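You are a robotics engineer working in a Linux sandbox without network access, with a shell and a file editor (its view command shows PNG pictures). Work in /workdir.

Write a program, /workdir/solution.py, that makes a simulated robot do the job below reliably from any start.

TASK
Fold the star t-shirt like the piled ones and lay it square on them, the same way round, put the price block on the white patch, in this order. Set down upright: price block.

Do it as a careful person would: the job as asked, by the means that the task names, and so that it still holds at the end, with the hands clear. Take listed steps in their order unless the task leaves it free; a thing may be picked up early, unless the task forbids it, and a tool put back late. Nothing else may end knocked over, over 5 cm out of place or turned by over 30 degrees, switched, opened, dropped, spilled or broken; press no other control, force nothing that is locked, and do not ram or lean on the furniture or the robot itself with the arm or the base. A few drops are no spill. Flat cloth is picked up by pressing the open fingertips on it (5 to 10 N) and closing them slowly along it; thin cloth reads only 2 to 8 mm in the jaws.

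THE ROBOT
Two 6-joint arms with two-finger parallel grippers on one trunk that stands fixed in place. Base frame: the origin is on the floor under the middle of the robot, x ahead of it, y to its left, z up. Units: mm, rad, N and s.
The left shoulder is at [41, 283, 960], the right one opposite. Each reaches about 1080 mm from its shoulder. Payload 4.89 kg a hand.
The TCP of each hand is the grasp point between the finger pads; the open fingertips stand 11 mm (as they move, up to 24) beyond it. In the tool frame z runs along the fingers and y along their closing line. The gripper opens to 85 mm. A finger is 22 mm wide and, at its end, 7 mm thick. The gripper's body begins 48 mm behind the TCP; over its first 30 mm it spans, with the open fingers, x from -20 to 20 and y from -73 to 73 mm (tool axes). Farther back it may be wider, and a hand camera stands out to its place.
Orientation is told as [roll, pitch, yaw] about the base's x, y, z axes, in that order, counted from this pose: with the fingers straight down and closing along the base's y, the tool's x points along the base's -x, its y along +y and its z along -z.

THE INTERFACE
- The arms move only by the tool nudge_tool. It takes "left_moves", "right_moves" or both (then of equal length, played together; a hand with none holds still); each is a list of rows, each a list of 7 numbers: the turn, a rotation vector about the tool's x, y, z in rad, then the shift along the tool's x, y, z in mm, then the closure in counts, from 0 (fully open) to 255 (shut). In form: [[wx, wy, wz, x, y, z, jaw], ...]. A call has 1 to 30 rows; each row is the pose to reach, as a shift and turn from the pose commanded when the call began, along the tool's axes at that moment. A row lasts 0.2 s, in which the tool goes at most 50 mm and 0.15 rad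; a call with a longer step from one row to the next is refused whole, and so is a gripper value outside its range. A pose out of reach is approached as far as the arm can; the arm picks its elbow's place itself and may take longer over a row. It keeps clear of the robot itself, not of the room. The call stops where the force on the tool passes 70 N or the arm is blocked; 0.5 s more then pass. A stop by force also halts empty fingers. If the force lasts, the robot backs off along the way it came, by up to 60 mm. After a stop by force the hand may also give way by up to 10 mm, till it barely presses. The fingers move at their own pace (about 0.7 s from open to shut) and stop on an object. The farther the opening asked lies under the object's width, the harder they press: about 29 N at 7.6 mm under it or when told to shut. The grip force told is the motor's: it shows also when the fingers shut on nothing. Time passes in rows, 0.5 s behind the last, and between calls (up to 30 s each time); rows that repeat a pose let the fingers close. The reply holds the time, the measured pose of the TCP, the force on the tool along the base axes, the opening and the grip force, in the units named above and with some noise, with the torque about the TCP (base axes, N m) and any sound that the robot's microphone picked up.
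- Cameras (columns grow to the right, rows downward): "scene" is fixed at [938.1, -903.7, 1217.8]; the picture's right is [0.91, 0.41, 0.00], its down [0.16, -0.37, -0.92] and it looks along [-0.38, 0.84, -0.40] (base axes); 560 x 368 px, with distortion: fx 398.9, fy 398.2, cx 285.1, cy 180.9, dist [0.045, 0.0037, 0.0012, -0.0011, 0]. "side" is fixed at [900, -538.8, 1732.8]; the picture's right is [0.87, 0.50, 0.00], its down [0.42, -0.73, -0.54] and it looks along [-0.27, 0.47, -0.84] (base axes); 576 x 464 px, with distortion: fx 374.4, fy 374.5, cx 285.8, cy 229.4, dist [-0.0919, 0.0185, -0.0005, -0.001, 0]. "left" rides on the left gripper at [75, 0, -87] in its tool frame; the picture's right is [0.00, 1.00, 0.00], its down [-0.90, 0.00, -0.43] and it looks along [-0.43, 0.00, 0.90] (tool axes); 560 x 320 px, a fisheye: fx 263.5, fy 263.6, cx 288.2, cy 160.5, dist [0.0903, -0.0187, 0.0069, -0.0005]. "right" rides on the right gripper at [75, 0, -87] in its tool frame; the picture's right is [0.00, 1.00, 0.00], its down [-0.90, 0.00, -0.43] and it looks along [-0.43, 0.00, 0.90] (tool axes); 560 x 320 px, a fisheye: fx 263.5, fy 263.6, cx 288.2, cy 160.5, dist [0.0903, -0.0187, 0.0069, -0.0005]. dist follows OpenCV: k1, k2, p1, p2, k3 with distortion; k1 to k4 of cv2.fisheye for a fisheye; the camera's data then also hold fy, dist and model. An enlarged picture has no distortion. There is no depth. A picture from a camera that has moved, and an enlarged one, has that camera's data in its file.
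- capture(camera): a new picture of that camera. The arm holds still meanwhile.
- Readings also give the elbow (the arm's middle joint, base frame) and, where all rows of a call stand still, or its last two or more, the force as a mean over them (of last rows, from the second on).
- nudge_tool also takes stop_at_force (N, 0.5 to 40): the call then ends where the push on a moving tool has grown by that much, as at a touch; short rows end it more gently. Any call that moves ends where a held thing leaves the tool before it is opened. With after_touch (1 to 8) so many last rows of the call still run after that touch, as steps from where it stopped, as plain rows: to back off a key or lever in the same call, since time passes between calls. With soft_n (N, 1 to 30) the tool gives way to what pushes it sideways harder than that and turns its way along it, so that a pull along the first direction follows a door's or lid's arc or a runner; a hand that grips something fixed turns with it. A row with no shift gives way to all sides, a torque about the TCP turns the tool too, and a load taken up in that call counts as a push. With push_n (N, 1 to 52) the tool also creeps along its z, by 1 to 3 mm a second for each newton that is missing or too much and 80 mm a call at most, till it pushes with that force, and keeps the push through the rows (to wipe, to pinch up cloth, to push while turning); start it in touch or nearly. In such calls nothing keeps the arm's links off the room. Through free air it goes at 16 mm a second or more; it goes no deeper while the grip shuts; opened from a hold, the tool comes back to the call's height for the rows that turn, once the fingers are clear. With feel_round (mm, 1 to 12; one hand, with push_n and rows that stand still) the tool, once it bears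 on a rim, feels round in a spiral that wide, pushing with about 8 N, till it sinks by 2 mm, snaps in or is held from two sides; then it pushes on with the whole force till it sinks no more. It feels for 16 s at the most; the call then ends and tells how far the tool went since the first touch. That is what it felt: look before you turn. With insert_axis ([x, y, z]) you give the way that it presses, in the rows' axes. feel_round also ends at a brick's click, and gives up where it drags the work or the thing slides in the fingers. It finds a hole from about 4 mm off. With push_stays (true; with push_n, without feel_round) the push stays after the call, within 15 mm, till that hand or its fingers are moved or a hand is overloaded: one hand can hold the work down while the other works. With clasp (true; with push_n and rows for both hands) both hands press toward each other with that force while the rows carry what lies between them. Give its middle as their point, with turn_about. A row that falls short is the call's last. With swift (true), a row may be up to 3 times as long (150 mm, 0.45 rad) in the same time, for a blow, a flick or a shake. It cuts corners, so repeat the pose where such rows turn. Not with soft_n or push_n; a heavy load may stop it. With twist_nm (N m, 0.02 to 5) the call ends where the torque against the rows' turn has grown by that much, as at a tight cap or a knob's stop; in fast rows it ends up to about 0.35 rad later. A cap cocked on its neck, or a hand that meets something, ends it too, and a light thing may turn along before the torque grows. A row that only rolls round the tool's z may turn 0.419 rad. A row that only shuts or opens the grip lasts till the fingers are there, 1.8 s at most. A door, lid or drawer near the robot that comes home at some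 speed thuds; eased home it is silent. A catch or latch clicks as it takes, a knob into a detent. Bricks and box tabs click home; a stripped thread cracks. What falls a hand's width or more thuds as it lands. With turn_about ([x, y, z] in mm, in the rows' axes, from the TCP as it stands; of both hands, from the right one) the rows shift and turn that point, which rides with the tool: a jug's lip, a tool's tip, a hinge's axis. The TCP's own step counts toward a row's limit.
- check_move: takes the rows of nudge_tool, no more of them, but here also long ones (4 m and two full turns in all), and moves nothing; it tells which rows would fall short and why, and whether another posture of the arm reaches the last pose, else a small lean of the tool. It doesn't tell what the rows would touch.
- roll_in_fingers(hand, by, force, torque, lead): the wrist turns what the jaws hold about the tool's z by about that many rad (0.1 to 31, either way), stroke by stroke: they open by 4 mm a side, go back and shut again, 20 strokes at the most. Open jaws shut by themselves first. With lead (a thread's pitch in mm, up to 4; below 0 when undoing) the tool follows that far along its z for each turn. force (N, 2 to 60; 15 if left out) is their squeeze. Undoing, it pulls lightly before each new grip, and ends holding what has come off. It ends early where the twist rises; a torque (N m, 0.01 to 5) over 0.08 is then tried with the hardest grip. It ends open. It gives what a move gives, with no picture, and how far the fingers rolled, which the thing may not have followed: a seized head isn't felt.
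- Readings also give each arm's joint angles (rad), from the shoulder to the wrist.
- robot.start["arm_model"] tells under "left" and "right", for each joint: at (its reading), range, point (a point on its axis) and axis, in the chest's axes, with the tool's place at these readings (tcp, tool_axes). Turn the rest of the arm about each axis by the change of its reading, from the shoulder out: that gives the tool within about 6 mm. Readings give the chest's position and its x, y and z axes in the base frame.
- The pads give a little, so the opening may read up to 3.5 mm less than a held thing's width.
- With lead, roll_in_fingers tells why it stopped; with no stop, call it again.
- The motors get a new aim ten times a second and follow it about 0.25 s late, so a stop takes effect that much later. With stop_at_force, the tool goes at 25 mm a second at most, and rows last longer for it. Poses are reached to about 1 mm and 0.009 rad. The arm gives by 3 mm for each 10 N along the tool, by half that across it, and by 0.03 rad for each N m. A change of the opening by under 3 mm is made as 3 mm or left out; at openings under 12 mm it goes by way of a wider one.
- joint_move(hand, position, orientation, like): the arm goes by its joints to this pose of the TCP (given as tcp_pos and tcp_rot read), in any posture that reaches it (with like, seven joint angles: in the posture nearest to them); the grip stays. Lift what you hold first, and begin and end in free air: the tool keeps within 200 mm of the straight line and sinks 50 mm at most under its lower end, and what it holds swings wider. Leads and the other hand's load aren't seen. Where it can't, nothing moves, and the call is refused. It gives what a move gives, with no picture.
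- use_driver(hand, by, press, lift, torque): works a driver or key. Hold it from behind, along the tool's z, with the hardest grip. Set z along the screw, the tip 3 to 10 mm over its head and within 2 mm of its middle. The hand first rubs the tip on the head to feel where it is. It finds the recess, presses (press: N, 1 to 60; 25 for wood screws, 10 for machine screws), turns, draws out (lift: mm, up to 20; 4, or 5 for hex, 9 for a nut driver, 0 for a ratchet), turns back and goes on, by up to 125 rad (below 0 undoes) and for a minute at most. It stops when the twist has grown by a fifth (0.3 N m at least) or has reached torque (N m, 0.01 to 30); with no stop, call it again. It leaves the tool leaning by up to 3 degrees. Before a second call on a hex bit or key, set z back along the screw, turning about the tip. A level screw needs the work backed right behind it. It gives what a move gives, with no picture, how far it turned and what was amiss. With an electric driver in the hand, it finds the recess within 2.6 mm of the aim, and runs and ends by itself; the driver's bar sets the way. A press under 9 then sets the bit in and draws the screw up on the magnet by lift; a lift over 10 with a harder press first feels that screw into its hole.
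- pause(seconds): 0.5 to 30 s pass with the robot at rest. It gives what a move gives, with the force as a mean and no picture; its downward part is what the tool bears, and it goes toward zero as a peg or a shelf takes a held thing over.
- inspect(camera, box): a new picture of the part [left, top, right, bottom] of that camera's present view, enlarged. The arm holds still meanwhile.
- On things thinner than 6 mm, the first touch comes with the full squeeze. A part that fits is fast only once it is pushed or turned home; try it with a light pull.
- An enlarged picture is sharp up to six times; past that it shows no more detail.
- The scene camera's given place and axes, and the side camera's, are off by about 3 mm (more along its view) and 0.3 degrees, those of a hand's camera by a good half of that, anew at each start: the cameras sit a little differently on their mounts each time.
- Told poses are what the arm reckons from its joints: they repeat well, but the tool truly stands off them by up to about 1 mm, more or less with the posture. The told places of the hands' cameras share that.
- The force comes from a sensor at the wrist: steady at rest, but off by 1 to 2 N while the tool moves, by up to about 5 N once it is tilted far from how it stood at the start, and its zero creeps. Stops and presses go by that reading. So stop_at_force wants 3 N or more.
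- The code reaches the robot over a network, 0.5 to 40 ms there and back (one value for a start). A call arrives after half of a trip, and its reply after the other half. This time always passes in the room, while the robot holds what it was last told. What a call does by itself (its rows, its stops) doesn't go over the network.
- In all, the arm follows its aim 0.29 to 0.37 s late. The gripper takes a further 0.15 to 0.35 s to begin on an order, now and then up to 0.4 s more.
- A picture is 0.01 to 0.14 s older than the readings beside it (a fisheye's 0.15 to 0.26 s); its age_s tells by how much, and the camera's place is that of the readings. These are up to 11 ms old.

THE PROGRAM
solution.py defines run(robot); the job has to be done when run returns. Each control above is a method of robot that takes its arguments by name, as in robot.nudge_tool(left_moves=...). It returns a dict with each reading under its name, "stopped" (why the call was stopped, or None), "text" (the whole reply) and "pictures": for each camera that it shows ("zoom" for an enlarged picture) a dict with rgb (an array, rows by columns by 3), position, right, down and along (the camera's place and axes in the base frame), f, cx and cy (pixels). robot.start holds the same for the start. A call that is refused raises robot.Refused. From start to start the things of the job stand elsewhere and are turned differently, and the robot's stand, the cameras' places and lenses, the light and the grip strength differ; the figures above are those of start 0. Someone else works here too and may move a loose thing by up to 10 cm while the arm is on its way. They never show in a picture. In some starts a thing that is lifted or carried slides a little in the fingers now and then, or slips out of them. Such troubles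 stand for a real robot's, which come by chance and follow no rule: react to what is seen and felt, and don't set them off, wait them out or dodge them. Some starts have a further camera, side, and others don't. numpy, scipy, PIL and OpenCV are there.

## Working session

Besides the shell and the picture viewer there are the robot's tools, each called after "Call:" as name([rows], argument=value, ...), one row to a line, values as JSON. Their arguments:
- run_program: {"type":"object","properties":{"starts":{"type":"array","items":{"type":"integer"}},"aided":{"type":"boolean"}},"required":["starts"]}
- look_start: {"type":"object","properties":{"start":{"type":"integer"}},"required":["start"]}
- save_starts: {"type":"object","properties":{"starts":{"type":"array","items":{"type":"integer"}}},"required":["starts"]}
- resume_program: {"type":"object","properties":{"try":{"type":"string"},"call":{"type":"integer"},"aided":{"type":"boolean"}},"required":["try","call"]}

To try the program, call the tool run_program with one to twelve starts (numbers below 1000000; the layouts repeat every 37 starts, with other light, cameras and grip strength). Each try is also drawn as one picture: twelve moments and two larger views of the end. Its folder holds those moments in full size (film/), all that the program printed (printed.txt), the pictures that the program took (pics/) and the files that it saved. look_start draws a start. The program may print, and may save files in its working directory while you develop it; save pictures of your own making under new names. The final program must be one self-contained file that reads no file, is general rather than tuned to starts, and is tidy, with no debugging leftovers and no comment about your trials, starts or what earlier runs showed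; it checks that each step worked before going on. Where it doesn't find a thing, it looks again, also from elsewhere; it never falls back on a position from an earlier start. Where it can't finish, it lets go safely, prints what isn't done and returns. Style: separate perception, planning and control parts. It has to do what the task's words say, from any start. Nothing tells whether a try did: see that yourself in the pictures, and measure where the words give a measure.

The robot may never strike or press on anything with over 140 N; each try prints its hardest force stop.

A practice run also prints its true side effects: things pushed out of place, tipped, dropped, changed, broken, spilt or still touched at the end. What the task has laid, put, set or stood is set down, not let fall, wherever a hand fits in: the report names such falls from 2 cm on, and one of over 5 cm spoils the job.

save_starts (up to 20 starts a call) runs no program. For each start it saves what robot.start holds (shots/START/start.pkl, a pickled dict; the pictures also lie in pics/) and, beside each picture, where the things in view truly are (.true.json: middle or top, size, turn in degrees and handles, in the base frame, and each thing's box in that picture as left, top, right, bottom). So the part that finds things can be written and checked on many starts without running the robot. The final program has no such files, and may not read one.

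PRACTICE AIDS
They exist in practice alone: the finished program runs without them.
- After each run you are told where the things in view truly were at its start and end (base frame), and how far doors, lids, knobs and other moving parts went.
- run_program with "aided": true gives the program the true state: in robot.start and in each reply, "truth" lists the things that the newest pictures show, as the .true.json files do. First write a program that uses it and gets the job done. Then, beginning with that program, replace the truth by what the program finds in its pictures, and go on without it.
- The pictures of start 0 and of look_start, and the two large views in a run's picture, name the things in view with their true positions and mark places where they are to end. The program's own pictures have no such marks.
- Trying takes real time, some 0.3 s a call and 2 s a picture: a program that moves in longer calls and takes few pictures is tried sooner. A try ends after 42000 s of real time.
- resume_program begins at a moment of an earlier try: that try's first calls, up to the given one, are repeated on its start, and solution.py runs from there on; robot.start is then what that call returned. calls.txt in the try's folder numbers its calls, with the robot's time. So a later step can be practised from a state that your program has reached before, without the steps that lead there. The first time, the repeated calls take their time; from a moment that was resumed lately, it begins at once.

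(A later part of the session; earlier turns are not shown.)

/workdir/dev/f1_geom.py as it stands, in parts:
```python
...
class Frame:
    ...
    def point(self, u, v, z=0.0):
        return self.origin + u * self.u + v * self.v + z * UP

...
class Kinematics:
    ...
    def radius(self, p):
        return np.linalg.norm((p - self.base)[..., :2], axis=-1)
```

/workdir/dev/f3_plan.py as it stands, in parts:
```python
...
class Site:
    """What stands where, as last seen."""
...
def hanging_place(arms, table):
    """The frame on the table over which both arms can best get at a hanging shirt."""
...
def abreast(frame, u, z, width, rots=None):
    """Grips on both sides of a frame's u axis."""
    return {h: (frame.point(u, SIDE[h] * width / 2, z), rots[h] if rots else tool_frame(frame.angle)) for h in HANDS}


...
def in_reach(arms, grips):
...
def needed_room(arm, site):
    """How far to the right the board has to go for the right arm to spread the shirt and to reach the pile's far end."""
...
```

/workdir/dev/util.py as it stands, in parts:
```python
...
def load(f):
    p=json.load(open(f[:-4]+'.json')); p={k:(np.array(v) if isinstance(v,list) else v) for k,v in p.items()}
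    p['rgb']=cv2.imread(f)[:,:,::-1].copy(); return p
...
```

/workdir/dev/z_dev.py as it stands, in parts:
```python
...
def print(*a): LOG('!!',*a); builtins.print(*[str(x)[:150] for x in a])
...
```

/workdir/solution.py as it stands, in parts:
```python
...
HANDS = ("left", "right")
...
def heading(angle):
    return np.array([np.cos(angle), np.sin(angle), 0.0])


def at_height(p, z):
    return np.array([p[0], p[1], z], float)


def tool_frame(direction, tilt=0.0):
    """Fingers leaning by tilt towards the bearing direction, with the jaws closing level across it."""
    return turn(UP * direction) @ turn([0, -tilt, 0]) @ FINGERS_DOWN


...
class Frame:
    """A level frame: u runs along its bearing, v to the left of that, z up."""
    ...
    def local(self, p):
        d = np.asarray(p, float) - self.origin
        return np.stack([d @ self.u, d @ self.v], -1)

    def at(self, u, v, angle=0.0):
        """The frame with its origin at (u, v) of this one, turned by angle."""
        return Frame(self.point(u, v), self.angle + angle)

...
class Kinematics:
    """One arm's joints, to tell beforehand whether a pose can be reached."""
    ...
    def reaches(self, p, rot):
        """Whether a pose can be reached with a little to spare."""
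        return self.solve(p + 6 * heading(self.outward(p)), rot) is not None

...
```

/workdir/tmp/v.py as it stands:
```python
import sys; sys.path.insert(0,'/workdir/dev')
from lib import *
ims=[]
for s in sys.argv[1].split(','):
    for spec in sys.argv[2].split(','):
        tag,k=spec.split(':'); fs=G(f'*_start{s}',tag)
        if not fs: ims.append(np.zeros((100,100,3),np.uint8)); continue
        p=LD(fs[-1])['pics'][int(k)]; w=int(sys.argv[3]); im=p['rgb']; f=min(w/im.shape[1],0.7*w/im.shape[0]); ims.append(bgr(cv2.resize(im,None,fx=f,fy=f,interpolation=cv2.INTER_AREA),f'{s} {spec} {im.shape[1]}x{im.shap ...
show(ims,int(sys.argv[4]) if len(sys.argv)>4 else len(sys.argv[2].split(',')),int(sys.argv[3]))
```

```bash
cd /workdir; cat dev/fake2.py; cat dev/z_dev.py | head -120; ls shots | head -50; python3 -c "
print(80137%37, 991632%37, 695608%37)
import pickle
s=pickle.load(open('shots/8/start.pkl','rb'))
import pprint
pprint.pprint(s['arm_model'])
"
```

```text
"""kinematic stub for the final structure"""
import sys,os,json,glob,numpy as np
_a=sys.argv; sys.argv=sys.argv[:1]
src=open('/workdir/dev/fake.py').read(); exec(src[:src.index('def hook(s)')].replace("exec(open('/workdir/dev/p1_geom.py').read())","exec(open('/workdir/dev/f1_geom.py').read())"))
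def truth(i):
    th={}
    for f in glob.glob(f'/workdir/shots/{i%37}/pics/*.true.json'):
        for t in json.load(open(f))['things']: th[t['name']]=t
    return th
class Robot(Fake):
    def check_move(s,left_moves=None,right_moves=None):
        f=lambda m:m and [x for a,b in zip([[0]*7]+m[:-1],m) for x in((np.array(a)+b)/2,b)]
        return Fake.check_move(s,f(left_moves),f(right_moves))
    def nudge_tool(s,left_moves=None,right_moves=None,**o):
        k={'push_n':1} if 'push_n' in o else {}
        stop=None
        if o.get('stop_at_force')==4 and s.ns['_STAGE'][0] in('slide_board','survey'):
            h='right' if right_moves else 'left'; m=right_moves or left_moves; p,R=s.pose[h]; g=85*(1-m[0][6]/255); dz=p[2]+R[2,2]*s.ns['tip_reach'](g)-11*abs(R[2,0])-740
            s.pose[h]=(p-[0,0,dz],R); m[:]=[[0]*6+m[0][6:]]; stop='touch'
        r=Fake.nudge_tool(s,left_moves,right_moves,**k); s.st['right_wrist_force']=r['right_wrist_force']=[0,0,5 if k else 0]
        if s.ns['_STAGE'][0]=='place_block' and r['right_finger_gap']<5: s.st['right_finger_gap']=r['right_finger_gap']=26
        if s.ns['_STAGE'][0]=='take_corners' and r['left_finger_gap']<5: s.st['left_finger_gap']=r['left_finger_gap']=2.5
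        r['text']=''; r['stopped']=stop; return r
for i in map(int,_a[1:]):
    d=f'/workdir/tmp/fake/{os.environ.get("STAR","x")}_start{i}'; os.makedirs(d,exist_ok=True); os.chdir(d)
    ns={}; exec(compile(open('/workdir/solution.py').read(),'solution.py','exec'),ns)
    ns['SAVE']=lambda *a,**k:None; ns['print']=ns['LOG']
    F=ns['Frame']; th=truth(i); pa=th['white patch']; B=F(pa['top'],np.radians(pa['yaw']+90)); A=np.pi/4 if abs(B.angle)>0.5 else 0
    T=F([*pa['top'][:2],740],A).at(-60,0); J=ns['_J']
    tub=th.get('white tub') or dict(centre=th['blue star t-shirt']['centre'],yaw=np.degrees(A)-90+(i*17%50-25)); home=F([*tub['centre'][:2],740],A+wrap(np.radians(tub['yaw']+90)-A,np.pi))
    cnt={}
    def n(k): cnt[k]=cnt.get(k,0)+1; return cnt[k]
    ns['find_board']=lambda pics:(F(B.origin-[0,0,4],B.angle),35)
    ns['Rig'].feel_height0=ns['Rig'].feel_height; ns['Rig'].feel_height=lambda r,h,p:(r.feel_height0(h,p),740.)[1]
    ns['find_edge']=lambda v:T.at(0,300) if n('e')==1 else T.at(200,865,-np.pi/2)
    P=F(B.point(169,-5,40),B.angle); SH=[0]; ns['find_pile']=lambda v:(P.at(0,SH[0]),np.array([220,184]),P.at(117,SH[0]))
    _bp=ns['board_push']
    def bp(a,b,g): d=b.local(g.origin)[1]; SH[0]+=d; r=_bp(a,b,g); ns['LOG']('tilts push',round(d),round(float(np.arccos(-r[1][1][2,2])),2),r[0][0],r[1][2]); return r
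    ns['board_push']=bp
    ns['find_tub']=lambda v:[home,J[0].site.tub_aside(ns['needed_shift'](J[0].arms['left'],J[0].site)) if J[0].site.tub_home else 0][n('t') in(2,3)]
    ns['find_patch']=lambda v:B.at(0,SH[0])
    b=th['price block']; blk=F([*b['centre'][:2],740],A+wrap(np.radians(b['yaw']+90)-A,np.pi))
    BL=[blk]; ns['find_block']=lambda v:BL[0] if BL[0] is blk else B.at(0,SH[0]+BL[0]); _mb=ns['Job'].move_block
    def mb(j,b,spot,tw): _mb(j,b,spot,tw); BL[0]=B.local(spot.origin)[1]-SH[0]
    ns['Job'].move_block=mb
    ns['misfit']=lambda v,s:5.0 if n('m')>int(os.environ.get('REDO',0)) else 40.
    ns['lowest_tip']=lambda pics,top,fl,sl:top-[0,0,270 if (n('h')-1)//2%2==0 else 440]+[10,10,0]
    def star(v,about): return v.frame.under(J[0].site.table.point(150,165),about-v.frame.angle) if ns['_STAGE'][0] in('double_up','lay_flat') else G[0].at(224,0)
    G=[None]; _h=ns['half_lay']
    _d=ns['Job'].double_up
    def du(j,sh): f=_d(j,sh); G[0]=T.under(f.origin,f.angle-T.angle).at(0,-8); ns['LOG']('tilts fold',T.local(f.origin).round(),round(f.angle-T.angle+np.pi/2,2)); return f
    ns['Job'].double_up=du; ns['find_star']=star
    class Sil:
        def __init__(s,v,within=True): s.view=v; s.area=25000 if n('s')==1 else 0
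        def middle(s): return J[0].site.tub.origin
        def fit(s,shape,about):
            l,r=J[0].rig.tip('left'),ENDS[0]; phi=bearing(l-r)-np.pi/2-T.angle
            return T.under((l+r)/2,phi).at(-180,-135,np.radians(-139)),(1.0 if n('f')%2 else 0.5)
        def rim_in(s,f):
            lo=-435 if ns['_STAGE'][0]=='double_up' else -224; t=np.linspace(0,1,120)
            return np.vstack([np.c_[lo*t,t*0+158],np.c_[lo*t,t*0-140],np.c_[t*0+lo,-140+298*t],np.c_[t*0-5,-140+298*t]])
    ns['star_share']=lambda s:float(os.environ.get('STAR',1)); ns['Silhouette']=Sil; ENDS=[None]; _l=ns['Rig'].let_go
    def lg(r,hs,gap): ENDS[0]=r.tip('right'); return _l(r,hs,gap)
    ns['Rig'].let_go=lg
    import time; t0=time.time(); r=Robot(i,ns); ns.pop('EXPERIMENT',0); ns['PASSES']=1+int(os.environ.get('REDO',0)); ns['run'](r)
    log=open('log.txt').read().split('\n')
    print(i,'t',r.st['t'],'cpu',round(time.time()-t0),'bad',len(r.bad),r.bad[:3],[l[6:] for l in log if l.startswith('tilts')],[l for l in log if 'Not done' in l or 'anew' in l or l.startswith('The')],'\n'.join(log[-6:]) if any('Traceback' in l for l in log) else '',flush=True)


# ---- development hooks ----
import time, pickle, os, traceback, builtins
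_log=open('log.txt','w',buffering=1); _T0=time.time(); _N=[0]; _J=[None]
def LOG(*a): _log.write(' '.join(str(np.round(x,1).tolist() if isinstance(x,np.ndarray) else round(float(x),2) if isinstance(x,float) else x) for x in a)+'\n')
def print(*a): LOG('!!',*a); builtins.print(*[str(x)[:150] for x in a])
def START(): return int(os.getcwd().split('start')[-1].split('_')[0])
def SAVE(tag,**kw):
    os.makedirs('d',exist_ok=True); _N[0]+=1
    def pack(x):
        if isinstance(x,dict): return {k:(cv2.imencode('.png',v)[1].tobytes() if k=='rgb' else pack(v)) for k,v in x.items()}
        if isinstance(x,(list,tuple)): return [pack(v) for v in x]
        if isinstance(x,Frame): return {'origin':x.origin,'angle':x.angle}
        return x
    pickle.dump(pack(kw),open(f'd/{_N[0]:03d}_{tag}.pkl','wb'))
def STAR(rig): return next((t for t in rig.state.get('truth') or [] if 'star' in t['name']),None)
def _wrap(owner,name,after=None,before=None):
    f=owner[name] if isinstance(owner,dict) else getattr(owner,name)
    def g(*a,**k):
        if before: before(*a,**k)
        r=f(*a,**k)
        if after:
            try: after(r,*a,**k)
            except Exception: LOG('hook',name,traceback.format_exc()[-200:])
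        return r
    owner.__setitem__(name,g) if isinstance(owner,dict) else setattr(owner,name,g)
def _trace(s,rig,control,**k):
    if control=='nudge_tool':
        hs=[h for h in HANDS if h+'_moves' in k]
        LOG(f"   t={s['t']} r={time.time()-_T0:.0f} n={len(k[hs[0]+'_moves'])}",*[f"{h[0]}:{np.round(s[h+'_tcp_pos']).astype(int).tolist()} F{s[h+'_wrist_force']} gap {s[h+'_finger_gap']}" for h in hs],(s['stopped'] or '')[:90],s['text'][max(0,s['text'].find('short')-100):][:250] if 'short' in s.get('text','') else '')
    if control=='check_move' and 'short' in s['text']: LOG('   check',s['text'][:160])
    if control=='inspect': rig.ZOOM=s['pictures']['zoom']
    if control=='capture': rig.WHOLE=s['pictures'][k['camera']]; rig.TRUTH=s.get('truth')
_wrap(Rig,'_call',_trace)
_STAGE=['']
def _stage(n):
    def b(job,*a,**k): _STAGE[0]=n; _J[0]=job; LOG('==',n)
    _wrap(Job,n,before=b)
for _n in 'survey make_room slide_board put_down return_tub pick_up take_corners lay_askew lay_flat double_up lay_on_pile smooth place_block withdraw'.split(): _stage(_n)
def _looked(view,job,hand,frame,ur,vr,z=0.0,step=1.5,swing=0.0):
    rig=job.rig; T=job.site.table; SAVE(_STAGE[0],pic=rig.ZOOM,frame=frame,ur=ur,vr=vr,z=z,step=step,truth=rig.TRUTH,T=T)
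    t=STAR(rig)
    if t and _STAGE[0] in('lay_flat','double_up','lay_on_pile'): LOG('   truth',np.round(T.local(np.array(t['own_corners']+[t['neck']]))).astype(int).tolist(),t['lies_open'],'top',t['top_z']-740)
_wrap(Job,'look',_looked)
def _fr(F): return None if F is None else (np.round(F.origin).astype(int).tolist(),round(float(np.degrees(F.angle)),1))
def _sought(r,job,what,*a): LOG('seek',what,_fr(r) if isinstance(r,Frame) else [_fr(x) if isinstance(x,Frame) else np.round(x).tolist() if np.size(x)<3 else '' for x in r] if isinstance(r,tuple) else r if isinstance(r,float) else '')
_wrap(Job,'seek',_sought)
_wrap(Rig,'feel_height',lambda r,*a:LOG('height',r))
_G=globals()
_wrap(_G,'find_board',lambda r,pics:(SAVE('board',pics=pics),LOG('board',r and (_fr(r[0]),round(r[1])))))
def _tip(r,pics,top,floor,slant):
    if len(pics)==3 or r is None:
        rig=_J[0].rig; t=STAR(rig); SAVE('hang',pics=pics,top=top,truth=t,tip=r)
        if r is None: return LOG('TIP none')
        if t: oc=np.array(t['own_corners']); i=int(np.linalg.norm(oc-r,axis=1).argmin()); LOG('TIP',i,r-oc[i],round(dist(top,r)),(top[2]-oc[:,2]))
        else: LOG('TIP ?',round(dist(top,r)))
_wrap(_G,'lowest_tip',_tip)
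_wrap(Silhouette,'fit',lambda r,*a:LOG('fit',float(r[1]),_fr(r[0])))
_wrap(_G,'waist_pinches',lambda r,T,S,rim:LOG('flat hem',rim[np.abs(rim[:,1])<60,0].min(),[S.local(p.point) for p in r.values()]))
_wrap(_G,'find_doubled',lambda r,rim:LOG('half waist',r and np.array(r),'top',rim[np.abs(rim[:,1])<100,0].max(),'end',rim[np.abs(rim[:,1]+112)<11,0].max(),'b',rim[:,1].min(),rim[:,1].max()))
_wrap(_G,'star_share',lambda r,s:LOG('flat star',float(r)))
_wrap(Rig,'pinch',lambda r,rig,ps:LOG('pinch',r,{h:round(float(p.tilt),2) for h,p in ps.items()}))
_wrap(Rig,'first_clear',lambda r,rig,c:LOG('tilts',{h:round(float(np.arccos(-w[-1][1][2,2])),2) for h,w in r.items()}))
def _misfit(r,view,site):
    rig=_J[0].rig; P=site.pile; S=find_star(view,P.angle); rim=Silhouette(view).rim_in(P); t=STAR(rig)
    LOG('PILED',float(r),'star',S and site.pile_shirt.local(S.point(-161,0))+[161,0],S and float(np.degrees(S.angle-P.angle)),'rim',rim.min(0),rim.max(0))
    if t:
        LOG('PILED truth',np.round(P.local(np.array(t['corners']))).astype(int).tolist(),t.get('size'),'top',t['top_z']-P.origin[2],'neck',P.local(t['neck']),'own',np.round(P.local(np.array(t['own_corners']))).astype(int).tolist(),'pile',[(np.round(P.local(x['centre'])).tolist(),round(x['yaw']+90-np.degrees(P.angle))) for x in rig.state['truth'] if 'folded' in x['name']])
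    SAVE('piled',pic=rig.ZOOM,frame=P,ur=(-140,140),vr=(-140,140),z=25,step=1.5,truth=t,T=site.table)
    box=[P.point(a,b,c) for a in(-125,125) for b in(-105,105) for c in(-45,45)]
    SNAP('end',box)
    if SIDES:
        for tag,d in(('near',0),('right',1.35)):
            rot=tool_frame(P.angle+d,0.75); cam=P.point(0,0,160)-330*heading(P.angle+d)
            try: rig.move({'right':[(cam-rot@CAMERA_IN_TOOL,rot,85)]},rest=1); SAVE(tag,pic=rig.enlarge('right',box))
            except Trouble as e: LOG('side view',e)
SIDES=False
_wrap(_G,'misfit',_misfit)
def SNAP(tag,pts,cam='scene'):
    robot=_J[0].rig.robot; v=robot.capture(camera=cam)['pictures'][cam]; px=project(v,pts); size=np.array(v['rgb'].shape[1::-1])
    low=np.clip(px.min(0)-10,0,size-30); high=np.clip(px.max(0)+10,low+30,size)
    SAVE(tag,pic=robot.inspect(camera=cam,box=[int(x) for x in(*low,*high)])['pictures']['zoom'])
_run=run
def run(robot):
    try:
        if 'EXPERIMENT' in _G: EXPERIMENT()
        _run(robot)
    except Exception: print(traceback.format_exc()[-140:]); LOG(traceback.format_exc())
0
1
10
11
12
13
14
15
16
17
18
19
2
20
21
22
23
24
25
26
27
28
29
3
30
31
32
33
34
35
36
3628
3629
3635
3637
3640
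3646
4
5
5001
5002
5003
5004
5005
5006
5007
5008
5009
5010
5011
32 32 8
{'left': {'at': [-0.82798, -0.25464, 0.0, 2.13052, 1.87466, 1.56678, -0.82467],
          'axis': [[0.0, 0.0, -1.0],
                   [-0.7366, 0.6764, 0.0],
                   [0.0, 0.0, 0.0],
                   [-0.7366, 0.6764, 0.0],
                   [0.7366, -0.6764, 0.0],
                   [0.6764, 0.7366, -0.0012],
                   [-0.0022, 0.0036, 1.0]],
          'point': [[60.0, 420.0, 0.0],
                    [161.6, 326.7, 0.0],
                    [161.6, 326.7, 0.0],
                    [-7.3, 336.4, 411.3],
                    [245.6, 611.8, 293.5],
                    [339.2, 525.9, 293.5],
                    [407.0, 599.2, 193.4]],
          'range': [[-2.96706, 2.96706],
                    [-1.65806, 1.95477],
                    [0.0, 0.0],
                    [0.03491, 2.86234],
                    [-1.15192, 4.76475],
                    [-2.96706, 2.96706],
                    [-3.05433, 3.05433]],
          'slides': [False, False, False, False, False, False, False],
          'tcp': [407.3, 598.7, 51.4],
          'tool_axes': [[-1.0, -0.0033, -0.0021],
                        [-0.0033, 1.0, -0.0036],
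                        [0.0022, -0.0036, -1.0]]},
 'right': {'at': [0.61087, 0.2529, 0.0, 1.36363, 1.61792, 1.56992, 0.61069],
           'axis': [[0.0, 0.0, 1.0],
                    [-0.5736, 0.8192, 0.0],
                    [0.0, 0.0, 0.0],
                    [-0.5736, 0.8192, 0.0],
                    [0.5736, -0.8192, 0.0],
                    [-0.8192, -0.5736, -0.0013],
                    [0.0006, 0.0014, -1.0]],
           'point': [[60.0, -420.0, 0.0],
                     [-19.2, -307.0, 0.0],
                     [-19.2, -307.0, 0.0],
                     [143.1, -353.3, 411.5],
                     [463.9, -128.7, 393.5],
                     [391.0, -24.6, 393.5],
                     [473.0, 32.9, 293.7]],
           'range': [[-2.96706, 2.96706],
                     [-1.65806, 1.95477],
                     [0.0, 0.0],
                     [0.03491, 2.86234],
                     [-1.15192, 4.76475],
                     [-2.96706, 2.96706],
                     [-3.05433, 3.05433]],
           'slides': [False, False, False, False, False, False, False],
           'tcp': [473.1, 33.1, 151.6],
           'tool_axes': [[-1.0, -0.0001, -0.0006],
                         [-0.0001, 1.0, 0.0014],
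                         [0.0006, 0.0014, -1.0]]}}
```

View /workdir/runs/051_start695608/film.png

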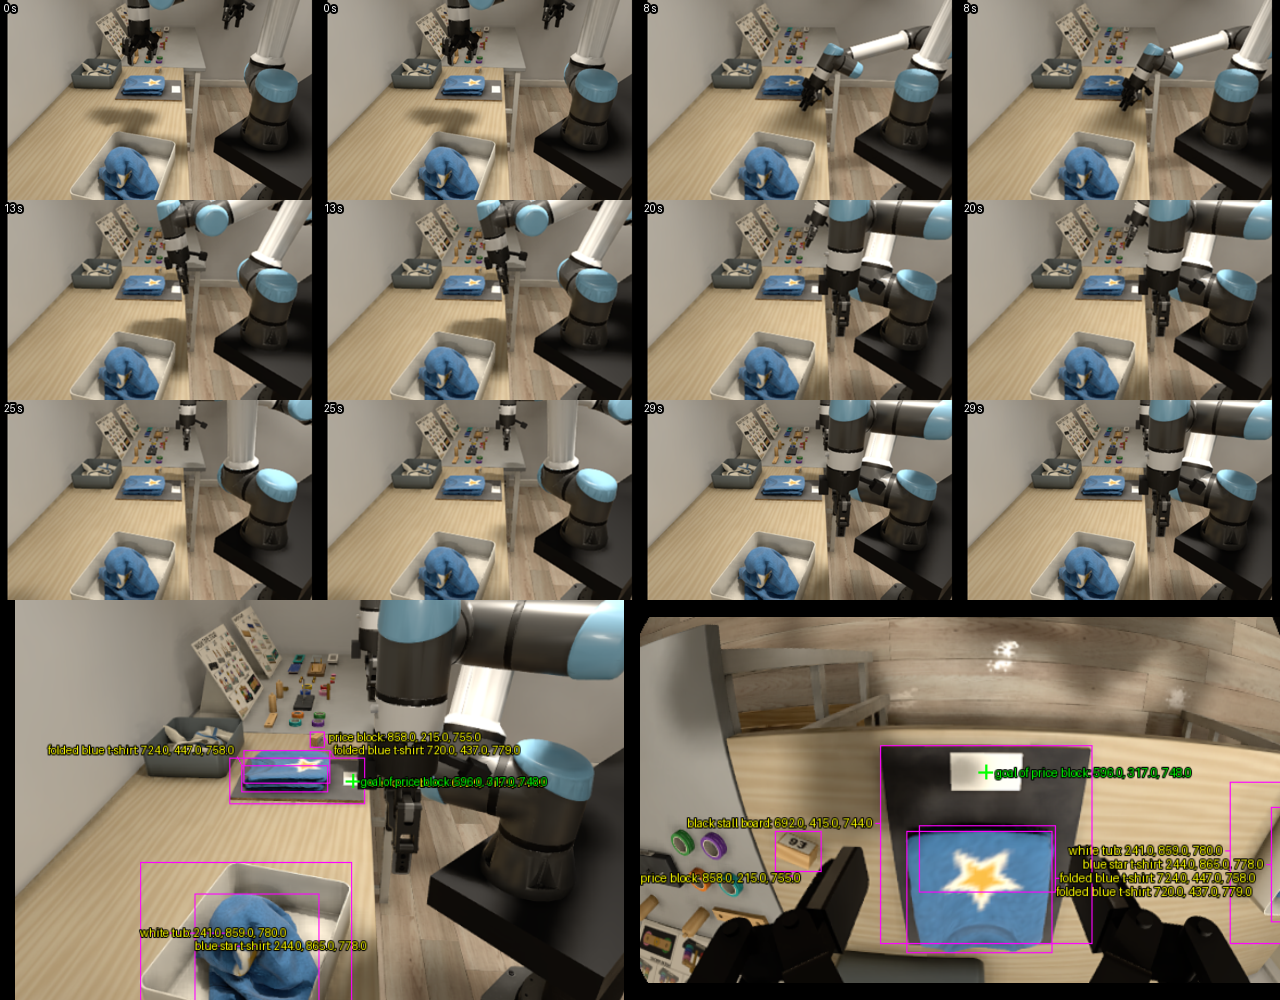

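```bash
cd /workdir; cat > tmp/geo45.py <<'E'
import numpy as np, json, glob, pickle
exec(open('/workdir/solution.py').read())
def truth(i):
    th={}
    for f in glob.glob(f'/workdir/shots/{i%37}/pics/*.true.json'):
        for t in json.load(open(f))['things']: th[t['name']]=t
    return th
def setup(i):
    s=pickle.load(open(f'/workdir/shots/{i}/start.pkl','rb'))
    arms={h:Kinematics(s['arm_model'][h],np.array(s['chest position'])) for h in HANDS}
    th=truth(i); pa=th['white patch']; B=Frame(pa['top'],np.radians(pa['yaw']+90)); A=np.pi/4 if abs(B.angle)>0.5 else 0
    T=Frame([*pa['top'][:2],740],A).at(-60,0)
    return s,arms,th,B,T
if __name__=='__main__':
  for i in range(37):
    s,arms,th,B,T=setup(i)
    print(i,round(np.degrees(T.angle)),'L',T.local(arms['left'].base).round(),'R',T.local(arms['right'].base).round(),'blk',T.local(np.array(th['price block']['centre'])).round(),'shirt',T.local(np.array(th['blue star t-shirt']['centre'])).round(), 'board',round(np.degrees(B.angle-T.angle)))
  s,arms,th,B,T=setup(8)
  arm=arms['right']
  for z in (0,50,100,200,300,400,500,620):
    out=[]
    for tilt in (0,0.3,0.6,0.8,1.0,1.2,1.4,1.57):
        r=700
        while r<1300:
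            tip=at_height(arm.base+r*heading(0.9),740+z); rot=tool_frame(0.9,tilt)
            if not arm.reaches(tip-rot[:,2]*24,rot): break
            r+=5
        out.append(r-5)
    print(z,out)
E
python3 tmp/geo45.py; cat shots/8/pics/*scene*.true.json | head -c 1500; ls shots/8/pics shots/32/pics
```

```text
0 0 L [-532.  624.] R [-532. -216.] blk [ 131. -238.] shirt [243. 662.] board 0
1 0 L [-628.  746.] R [-628.  -94.] blk [ 145. -185.] shirt [212. 699.] board 1
2 0 L [-534.  617.] R [-534. -223.] blk [ 118. -231.] shirt [261. 616.] board -2
3 0 L [-536.  695.] R [-536. -145.] blk [ 105. -187.] shirt [289. 661.] board 2
4 0 L [-579.  692.] R [-579. -148.] blk [ 145. -225.] shirt [211. 587.] board 1
5 0 L [-585.  619.] R [-585. -221.] blk [ 119. -230.] shirt [178. 569.] board -2
6 0 L [-480.  628.] R [-480. -212.] blk [ 116. -201.] shirt [228. 589.] board -2
7 0 L [-534.  560.] R [-534. -280.] blk [ 129. -207.] shirt [149. 559.] board 1
8 45 L [-246.  452.] R [-840. -142.] blk [ 173. -257.] shirt [199. 636.] board 1
9 0 L [-438.  744.] R [-438.  -96.] blk [  88. -212.] shirt [176. 621.] board -2
10 0 L [-489.  633.] R [-489. -207.] blk [  82. -207.] shirt [291. 688.] board 1
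11 0 L [-442.  590.] R [-442. -250.] blk [ 129. -218.] shirt [283. 588.] board 0
12 0 L [-540.  303.] R [-540. -537.] blk [ 154. -218.] shirt [184. 627.] board -1
13 0 L [-592.  590.] R [-592. -250.] blk [ 120. -190.] shirt [178. 661.] board 0
14 0 L [-640.  709.] R [-640. -131.] blk [ 143. -186.] shirt [211. 620.] board 3
15 0 L [-579.  660.] R [-579. -180.] blk [  88. -256.] shirt [240. 542.] board -1
16 0 L [-486.  642.] R [-486. -198.] blk [ 149. -192.] shirt [233. 575.] board 5
17 0 L [-485.  535.] R [-485. -305.] blk [ 144. -184.] shirt [284. 623.] board -4
18 0 L [-641.  522.] R [-641. -318.] blk [ 108. -220.] shirt [156. 667.] board 0
19 0 L [-589.  560.] R [-589. -280.] blk [ 133. -223.] shirt [268. 580.] board 0
20 0 L [-586.  697.] R [-586. -143.] blk [ 102. -208.] shirt [171. 684.] board 4
21 0 L [-586.  750.] R [-586.  -90.] blk [ 149. -170.] shirt [233. 603.] board 1
22 0 L [-588.  680.] R [-588. -160.] blk [ 107. -211.] shirt [270. 705.] board 0
23 0 L [-438.  593.] R [-438. -247.] blk [ 128. -222.] shirt [260. 612.] board -1
24 0 L [-592.  690.] R [-592. -150.] blk [ 127. -176.] shirt [216. 582.] board 0
25 0 L [-534.  656.] R [-534. -184.] blk [ 170. -242.] shirt [193. 541.] board -3
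26 0 L [-589.  667.] R [-589. -173.] blk [ 143. -228.] shirt [209. 597.] board 1
27 0 L [-485.  671.] R [-485. -169.] blk [ 130. -214.] shirt [189. 603.] board 3
28 0 L [-387.  384.] R [-387. -456.] blk [ 150. -210.] shirt [274. 692.] board 4
29 0 L [-633.  657.] R [-633. -183.] blk [ 113. -213.] shirt [243. 635.] board 0
30 0 L [-492.  740.] R [-492. -100.] blk [ 111. -186.] shirt [221. 602.] board 0
31 0 L [-487.  693.] R [-487. -147.] blk [ 134. -190.] shirt [200. 622.] board -3
32 45 L [-201.  492.] R [-795. -102.] blk [ 150. -207.] shirt [214. 646.] board 0
33 0 L [-483.  601.] R [-483. -239.] blk [  92. -171.] shirt [270. 631.] board -1
34 0 L [-642.  640.] R [-642. -200.] blk [  74. -197.] shirt [230. 645.] board 0
35 0 L [-534.  560.] R [-534. -280.] blk [ 163. -205.] shirt [272. 662.] board -1
36 0 L [-634.  661.] R [-634. -179.] blk [ 133. -169.] shirt [171. 699.] board 0
0 [910, 985, 1045, 1065, 1075, 1070, 1045, 695]
50 [905, 985, 1045, 1070, 1085, 1080, 1060, 1035]
100 [900, 980, 1045, 1075, 1090, 1090, 1075, 1050]
200 [875, 960, 1035, 1070, 1090, 1095, 1090, 1070]
300 [835, 930, 1010, 1050, 1080, 1095, 1090, 1080]
400 [780, 880, 970, 1020, 1055, 1075, 1085, 1075]
500 [705, 815, 915, 975, 1015, 1050, 1060, 1060]
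620 [695, 700, 820, 895, 950, 990, 1015, 1025]
{"time_s": 0.0, "things": [{"name": "blue star t-shirt", "centre": [244.0, 865.0, 778.0], "corners": [[143.0, 824.0, 757.0], [294.0, 767.0, 753.0], [336.0, 906.0, 762.0], [126.0, 912.0, 750.0]], "top_z": 864.0, "own_corners": [[186.0, 828.0, 746.0], [234.0, 858.0, 745.0], [318.0, 801.0, 745.0], [151.0, 903.0, 749.0]], "lies_open": 0.21, "neck": [322.0, 908.0, 745.0], "box": [221, 269, 348, 370]}, {"name": "price block", "centre": [858.0, 215.0, 755.0], "size": [52.0, 26.0, 30.0], "yaw": 113.0, "tilt": 0, "foot_top_z": [740.0, 770.0], "box": [164, 138, 174, 152]}, {"name": "white patch", "top": [596.0, 317.0, 748.0], "size": [80.0, 45.0], "yaw": -44.0}, {"name": "white tub", "centre": [241.0, 859.0, 780.0], "size": [270.0, 220.0, 80.0], "yaw": -58.0, "tilt": 0, "foot_top_z": [740.0, 820.0], "box": [210, 238, 377, 370]}, {"name": "folded blue t-shirt", "centre": [720.0, 437.0, 779.0], "size": [189.0, 229.0, 21.0], "yaw": -43.0, "tilt": 0, "foot_top_z": [769.0, 790.0], "box": [128, 153, 213, 192]}, {"name": "folded blue t-shirt", "centre": [724.0, 447.0, 758.0], "size": [189.0, 229.0, 21.0], "yaw": -46.0, "tilt": 0, "foot_top_z": [746.0, 770.0], "box": [128, 176, 212, 200]}, {"name": "black stall board", "centre": [692.0, 415.0, 744.0], "size": [240.0, 335.0, 8.0], "yaw": -44.0, "tilt": 0, "foot_top_z": [740.0, 748.0], "box": [118, 153, 250, 213]}]}shots/32/pics:
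000_left.json
000_left.png
000_left.true.json
000_right.json
000_right.png
000_right.true.json
000_scene.json
000_scene.png
000_scene.true.json
000_side.json
000_side.png
000_side.true.json

shots/8/pics:
000_left.json
000_left.png
000_left.true.json
000_right.json
000_right.png
000_right.true.json
000_scene.json
000_scene.png
000_scene.true.json
000_side.json
000_side.png
000_side.true.json
```

```bash
cd /workdir; cat dev/x3.py; echo -----; cat dev/x6.py; echo ----; cat dev/v.py; echo ----; cat dev/ed.py dev/build.sh; grep -h -A8 '== slide_board' runs/038_start3792/log.txt | head -30; tail -5 runs/051_start695608/calls.txt | cut -c1-200
```

```text
def RESUMED(robot,s,run='027'):
    import glob
    st=pickle.load(open(f'/workdir/shots/{s%37}/start.pkl','rb'))
    for k in('arm_model','chest position'): robot.start.setdefault(k,st[k])
    job=Job(robot); _J[0]=job; rig=job.rig
    T=pickle.load(open(sorted(glob.glob(f'/workdir/runs/{run}_start{s}/d/*lay_flat.pkl'))[0],'rb'))['T']; job.site.table=Frame(T['origin'],T['angle'])
    for h in HANDS:
        if rig.gap(h)<10: rig.opening[h]=0
    return job
def PEEK(job,tag):
    rig,T=job.rig,job.site.table; a,b=rig.tip('left'),rig.tip('right'); robot=rig.robot
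    pts=[p+d for p in(a+60*T.v,b-60*T.v) for d in(60*UP,-420*UP+80*T.u,-420*UP-80*T.u)]
    r=robot.capture(camera='scene'); v=r['pictures']['scene']; px=project(v,pts); size=np.array(v['rgb'].shape[1::-1])
    t=next((t for t in r.get('truth') or [] if 'star' in t['name']),None)
    if t: LOG('PEEK',tag,np.round(np.c_[T.local(np.array(t['own_corners'])),np.array(t['own_corners'])[:,2]-740]).astype(int).tolist())
    low=np.clip(px.min(0)-10,0,size-30); high=np.clip(px.max(0)+10,low+30,size)
    SAVE('peek',pic=robot.inspect(camera='scene',box=[int(x) for x in(*low,*high)])['pictures']['zoom'])
-----

def EXPERIMENT():
    global _run
    def _run(robot):
        import glob
        s=START(); job=RESUMED(robot,s,RUN); rig,site,arms=job.rig,job.site,job.arms
        def ld(f):
            def un(x):
                if isinstance(x,dict):
                    if set(x)=={'origin','angle'}: return Frame(x['origin'],x['angle'])
                    return {k:(cv2.imdecode(np.frombuffer(v,np.uint8),1) if k=='rgb' else un(v)) for k,v in x.items()}
                return x
            d=un(pickle.load(open(f,'rb'))); m=np.array([-20,20]); return TopView(d['pic'],d['frame'],d['ur']+m,d['vr']+m,d['z'],d['step'])
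        fs=sorted(glob.glob(f'/workdir/runs/{RUN}_start{s}/d/*lay_on_pile.pkl'))
        site.pile,site.pile_size,site.pile_shirt=find_pile(ld(fs[0])); P=site.pile
        v=ld(fs[-1]); shirt=find_star(v,site.table.angle-np.pi/2); waist,end=find_doubled(Silhouette(v).rim_in(shirt))
        pinches=side_pinches(shirt,waist,np.clip(end-10,-65,-26),stroke_tilt(arms['left'],P))
        def snap(tag,z=(0,40)):
            r=robot.capture(camera='side'); pic=r['pictures']['side']; px=project(pic,[P.point(a,b,c) for a in(-150,150) for b in(-130,150) for c in z]); size=np.array(pic['rgb'].shape[1::-1])
            low=np.clip(px.min(0),0,size-30); high=np.clip(px.max(0),low+30,size)
            t=next((t for t in r.get('truth') or [] if 'star' in t['name']),None)
            SAVE(tag,pic=robot.inspect(camera='side',box=[int(x) for x in(*low,*high)])['pictures']['zoom'],frame=P,ur=(-130,130),vr=(-130,130),z=20,step=1)
            if t:
                C=P.local(np.array(t['corners'])); LOG('RES',tag,[np.round(C[np.argmax(C@k)]).astype(int).tolist() for k in((-1,1),(1,1),(-1,-1),(1,-1))],'neck',P.local(t['neck']).round(),'top',round(t['top_z']-P.origin[2]),np.round(P.local(np.array(t['own_corners']))).astype(int).tolist())
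        prev=None; R0={h:rig.aim[h][1] for h in HANDS}
        for name,(l,r) in VARIANTS.items():
            STROKE.update(left=l,right=r)
            ways=min(pile_lay(arms,site,shirt,pinches,waist)[1],key=lambda w:sum(np.linalg.norm(rotvec(w[h][5][1].T@R0[h])) for h in HANDS))
            if prev: rig.carry({h:[(w[5][0]+20*P.v-190*UP,w[5][1]),(w[5][0]+15*UP,w[5][1]),w[5]] for h,w in ways.items()},rest=5)
            else: rig.carry({h:[w[5]] for h,w in ways.items()},rest=3)
            rig.carry({h:w[6:8] for h,w in ways.items()},150,rest=1)
            if MID: snap('mid'+name,(0,170))
            rig.carry({h:w[8:] for h,w in ways.items()},150); snap(name); prev=ways
        if FINISH:
            rig.let_go(HANDS,26); job.smooth(); snap('done')
            job.seek("the pile", lambda view: misfit(view, site), "right", site.pile, (-140, 140), (-120, 120), 25)
----
RUN='032'; MID=False; FINISH=True
VARIANTS={k:(STROKE['left'],STROKE['right']) for k in 'abc'}
----
def sub(f,*pairs):
    s=open('/workdir/dev/'+f).read()
    for a,b in pairs:
        assert s.count(a)==1,(f,a,s.count(a)); s=s.replace(a,b)
    open('/workdir/dev/'+f,'w').write(s)
def between(f,a,b):
    s=open('/workdir/dev/'+f).read(); return s[s.index(a):s.index(b)]
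#!/bin/bash
cd /workdir/dev; cat "$@" > ../solution.py; python3 -m py_compile ../solution.py && echo built
== slide_board
   t=66.8 r=75 n=14 l:[904, 52, 797] F[-1.2, -0.1, 0.8] gap 75.9 r:[706, -124, 982] F[0.1, -0.7, 0.2] gap 83.3  
   t=69.3 r=76 n=1 l:[905, 53, 758] F[-1.5, 0.3, 1.7] gap 75.9 stopped in row 1 (left hand): the force on the tool changed by as much as was asked; the c 
   t=74.9 r=84 n=4 l:[906, -65, 760] F[-2.3, 2.8, 2.6] gap 76.8  
   t=75.8 r=85 n=1 l:[906, -51, 761] F[-1.0, -0.1, 0.2] gap 75.9  
   t=78.3 r=86 n=9 l:[906, -36, 882] F[-1.3, 0.0, -0.1] gap 75.9  
   t=82.0 r=89 n=15 l:[691, 534, 980] F[-0.2, -0.8, 0.5] gap 85.1 r:[796, -191, 947] F[-1.4, -0.6, 0.2] gap 82.8  
seek the white patch ([748, -179, 749], -8.0)
== pick_up
--
== slide_board
   t=196.5 r=991 n=15 l:[696, 436, 977] F[-0.3, 0.0, 0.2] gap 85.1 r:[837, -281, 1092] F[-0.6, -0.6, -0.2] gap 84.9  
seek the price block ([737, -258, 741], -8.0)
   t=199.9 r=994 n=12 l:[696, 436, 977] F[-0.4, -0.1, 0.3] gap 85.1 r:[866, -346, 792] F[-0.2, -1.0, -0.2] gap 78.0  
   t=202.4 r=996 n=1 r:[867, -346, 756] F[0.8, -0.3, 1.5] gap 75.7 stopped in row 1 (right hand): the force on the tool changed by as much as was asked; the  
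   t=207.1 r=1002 n=3 r:[904, -259, 757] F[-2.6, -4.7, 1.5] gap 75.7  
   t=207.9 r=1003 n=1 r:[898, -273, 759] F[-0.1, 0.3, -0.5] gap 75.2  
   t=210.2 r=1004 n=8 r:[898, -278, 883] F[0.2, -0.4, -1.0] gap 75.2  
   t=213.5 r=1006 n=13 l:[696, 436, 977] F[-0.5, 0.1, 0.4] gap 85.1 r:[785, -110, 950] F[-0.8, -0.8, 0.1] gap 85.1  
--
== slide_board
   t=271.0 r=1448 n=5 l:[695, 435, 979] F[-0.6, -0.1, 0.3] gap 85.1 r:[837, -229, 1093] F[0.2, 0.1, 0.0] gap 85.1  
seek the price block ([757, -207, 741], 1.0)
   t=274.7 r=1452 n=13 l:[695, 435, 979] F[-0.6, -0.5, -0.1] gap 85.1 r:[898, -276, 793] F[0.0, -0.6, -0.4] gap 76.8  
   t=277.1 r=1453 n=1 r:[899, -277, 756] F[-0.1, -0.7, 0.1] gap 77.3 stopped in row 1 (right hand): the force on the tool changed by as much as was asked; the  
   t=279.5 r=1465 n=2 r:[901, -240, 756] F[0.6, -4.6, -0.2] gap 76.8  
   t=280.4 r=1468 n=1 r:[900, -254, 759] F[-0.6, -0.7, -1.1] gap 76.8  
   t=282.7 r=1469 n=8 r:[899, -259, 884] F[-0.5, -0.9, -1.4] gap 76.8  
   t=285.9 r=1472 n=13 l:[694, 435, 979] F[-0.5, 0.1, -0.1] gap 85.1 r:[792, -106, 947] F[0.1, -0.8, -0.1] gap 82.8  
28 26.0 s nudge_tool
29 26.1 s capture
30 26.1 s inspect
31 26.5 s check_move
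32 28.9 s nudge_tool
```

```bash
cd /workdir; cat > tmp/geo45b.py <<'E'
exec(open('/workdir/tmp/geo45.py').read().split("if __name__")[0])
for i in range(37):
    s,arms,th,B,T=setup(i); site=Site(); site.table=T; site.pile=Frame(B.point(170,-4,42),B.angle)
    try: room=needed_room(arms['right'],site)
    except Trouble: room=150
    T2=T.at(0,-room); p=hanging_place(arms,T2)
    rots={"left": tool_frame(T.angle), "right": tool_frame(T.angle + np.pi / 2)}
    far=[next((u for u in range(380, 200, -10) if in_reach(arms, abreast(T2.at(0,395), u + 30 * c, 380, 380, rots))), 200) for c in (0,1)]
    print(i,room,T2.local(p.origin).round(),[round(a.radius(p.origin)) for a in arms.values()],far,'park',round(arms['left'].radius(T2.point(0,640))),'blk',round(arms['right'].radius(np.array(th['price block']['centre']))),round(arms['right'].radius(B.origin)))
E
python3 tmp/geo45b.py; grep -h 'flat star' runs/03[2-8]*/log.txt | awk '{print ($3<0.01)?"down":($3<0.7)?"covered":"up"}' | sort | uniq -c
```

```text
0 0 [170. 300.] [773, 871] [380, 380] park 532 blk 663 630
1 0 [170. 300.] [914, 890] [380, 360] park 637 blk 778 694
2 0 [170. 300.] [772, 877] [380, 380] park 535 blk 652 635
3 0 [170. 300.] [809, 834] [380, 380] park 539 blk 642 613
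4 0 [170. 300.] [845, 873] [380, 380] park 581 blk 728 656
5 0 [170. 300.] [820, 917] [380, 360] park 585 blk 704 682
6 0 [170. 300.] [728, 828] [380, 380] park 480 blk 596 580
7 0 [170. 300.] [751, 912] [380, 380] park 540 blk 667 657
8 150 [130.  20.] [693, 970] [200, 200] park 249 blk 1020 911
9 0 [170. 300.] [753, 726] [380, 380] park 450 blk 539 507
10 0 [170. 300.] [738, 831] [380, 380] park 489 blk 571 587
11 0 [180. 290.] [691, 824] [380, 380] park 445 blk 572 561
12 150 [140. 270.] [704, 946] [340, 310] park 571 blk 764 805
13 0 [170. 300.] [815, 940] [370, 340] park 594 blk 715 698
14 0 [170. 300.] [907, 918] [370, 340] park 644 blk 785 712
15 0 [170. 300.] [831, 890] [380, 380] park 579 blk 671 664
16 0 [170. 300.] [740, 824] [380, 380] park 486 blk 635 581
17 0 [170. 300.] [696, 892] [380, 380] park 496 blk 640 624
18 100 [160. 290.] [867, 949] [330, 300] park 641 blk 755 770
19 0 [160. 300.] [793, 947] [350, 320] park 594 blk 724 707
20 0 [170. 300.] [854, 876] [380, 380] park 589 blk 691 662
21 0 [170. 300.] [880, 851] [380, 380] park 596 blk 739 652
22 0 [170. 300.] [848, 887] [380, 380] park 589 blk 697 668
23 0 [190. 300.] [693, 833] [380, 380] park 441 blk 567 556
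24 0 [170. 300.] [856, 885] [380, 380] park 594 blk 719 669
25 0 [170. 300.] [789, 854] [380, 380] park 534 blk 706 622
26 0 [170. 300.] [843, 894] [380, 370] park 590 blk 734 672
27 0 [170. 300.] [753, 806] [380, 380] park 486 blk 617 571
28 0 [280. 210.] [689, 943] [380, 380] park 464 blk 591 638
29 0 [170. 300.] [879, 937] [350, 320] park 633 blk 747 717
30 0 [170. 300.] [795, 773] [380, 380] park 502 blk 609 561
31 0 [170. 300.] [766, 795] [380, 380] park 490 blk 622 566
32 150 [150.  40.] [697, 945] [250, 220] park 201 blk 951 861
33 0 [170. 300.] [719, 847] [380, 380] park 485 blk 579 593
34 0 [160. 300.] [871, 945] [340, 310] park 642 blk 716 730
35 0 [170. 300.] [750, 912] [380, 380] park 540 blk 701 657
36 0 [170. 300.] [881, 936] [350, 320] park 634 blk 767 717
      1 covered
      4 down
      9 up
```

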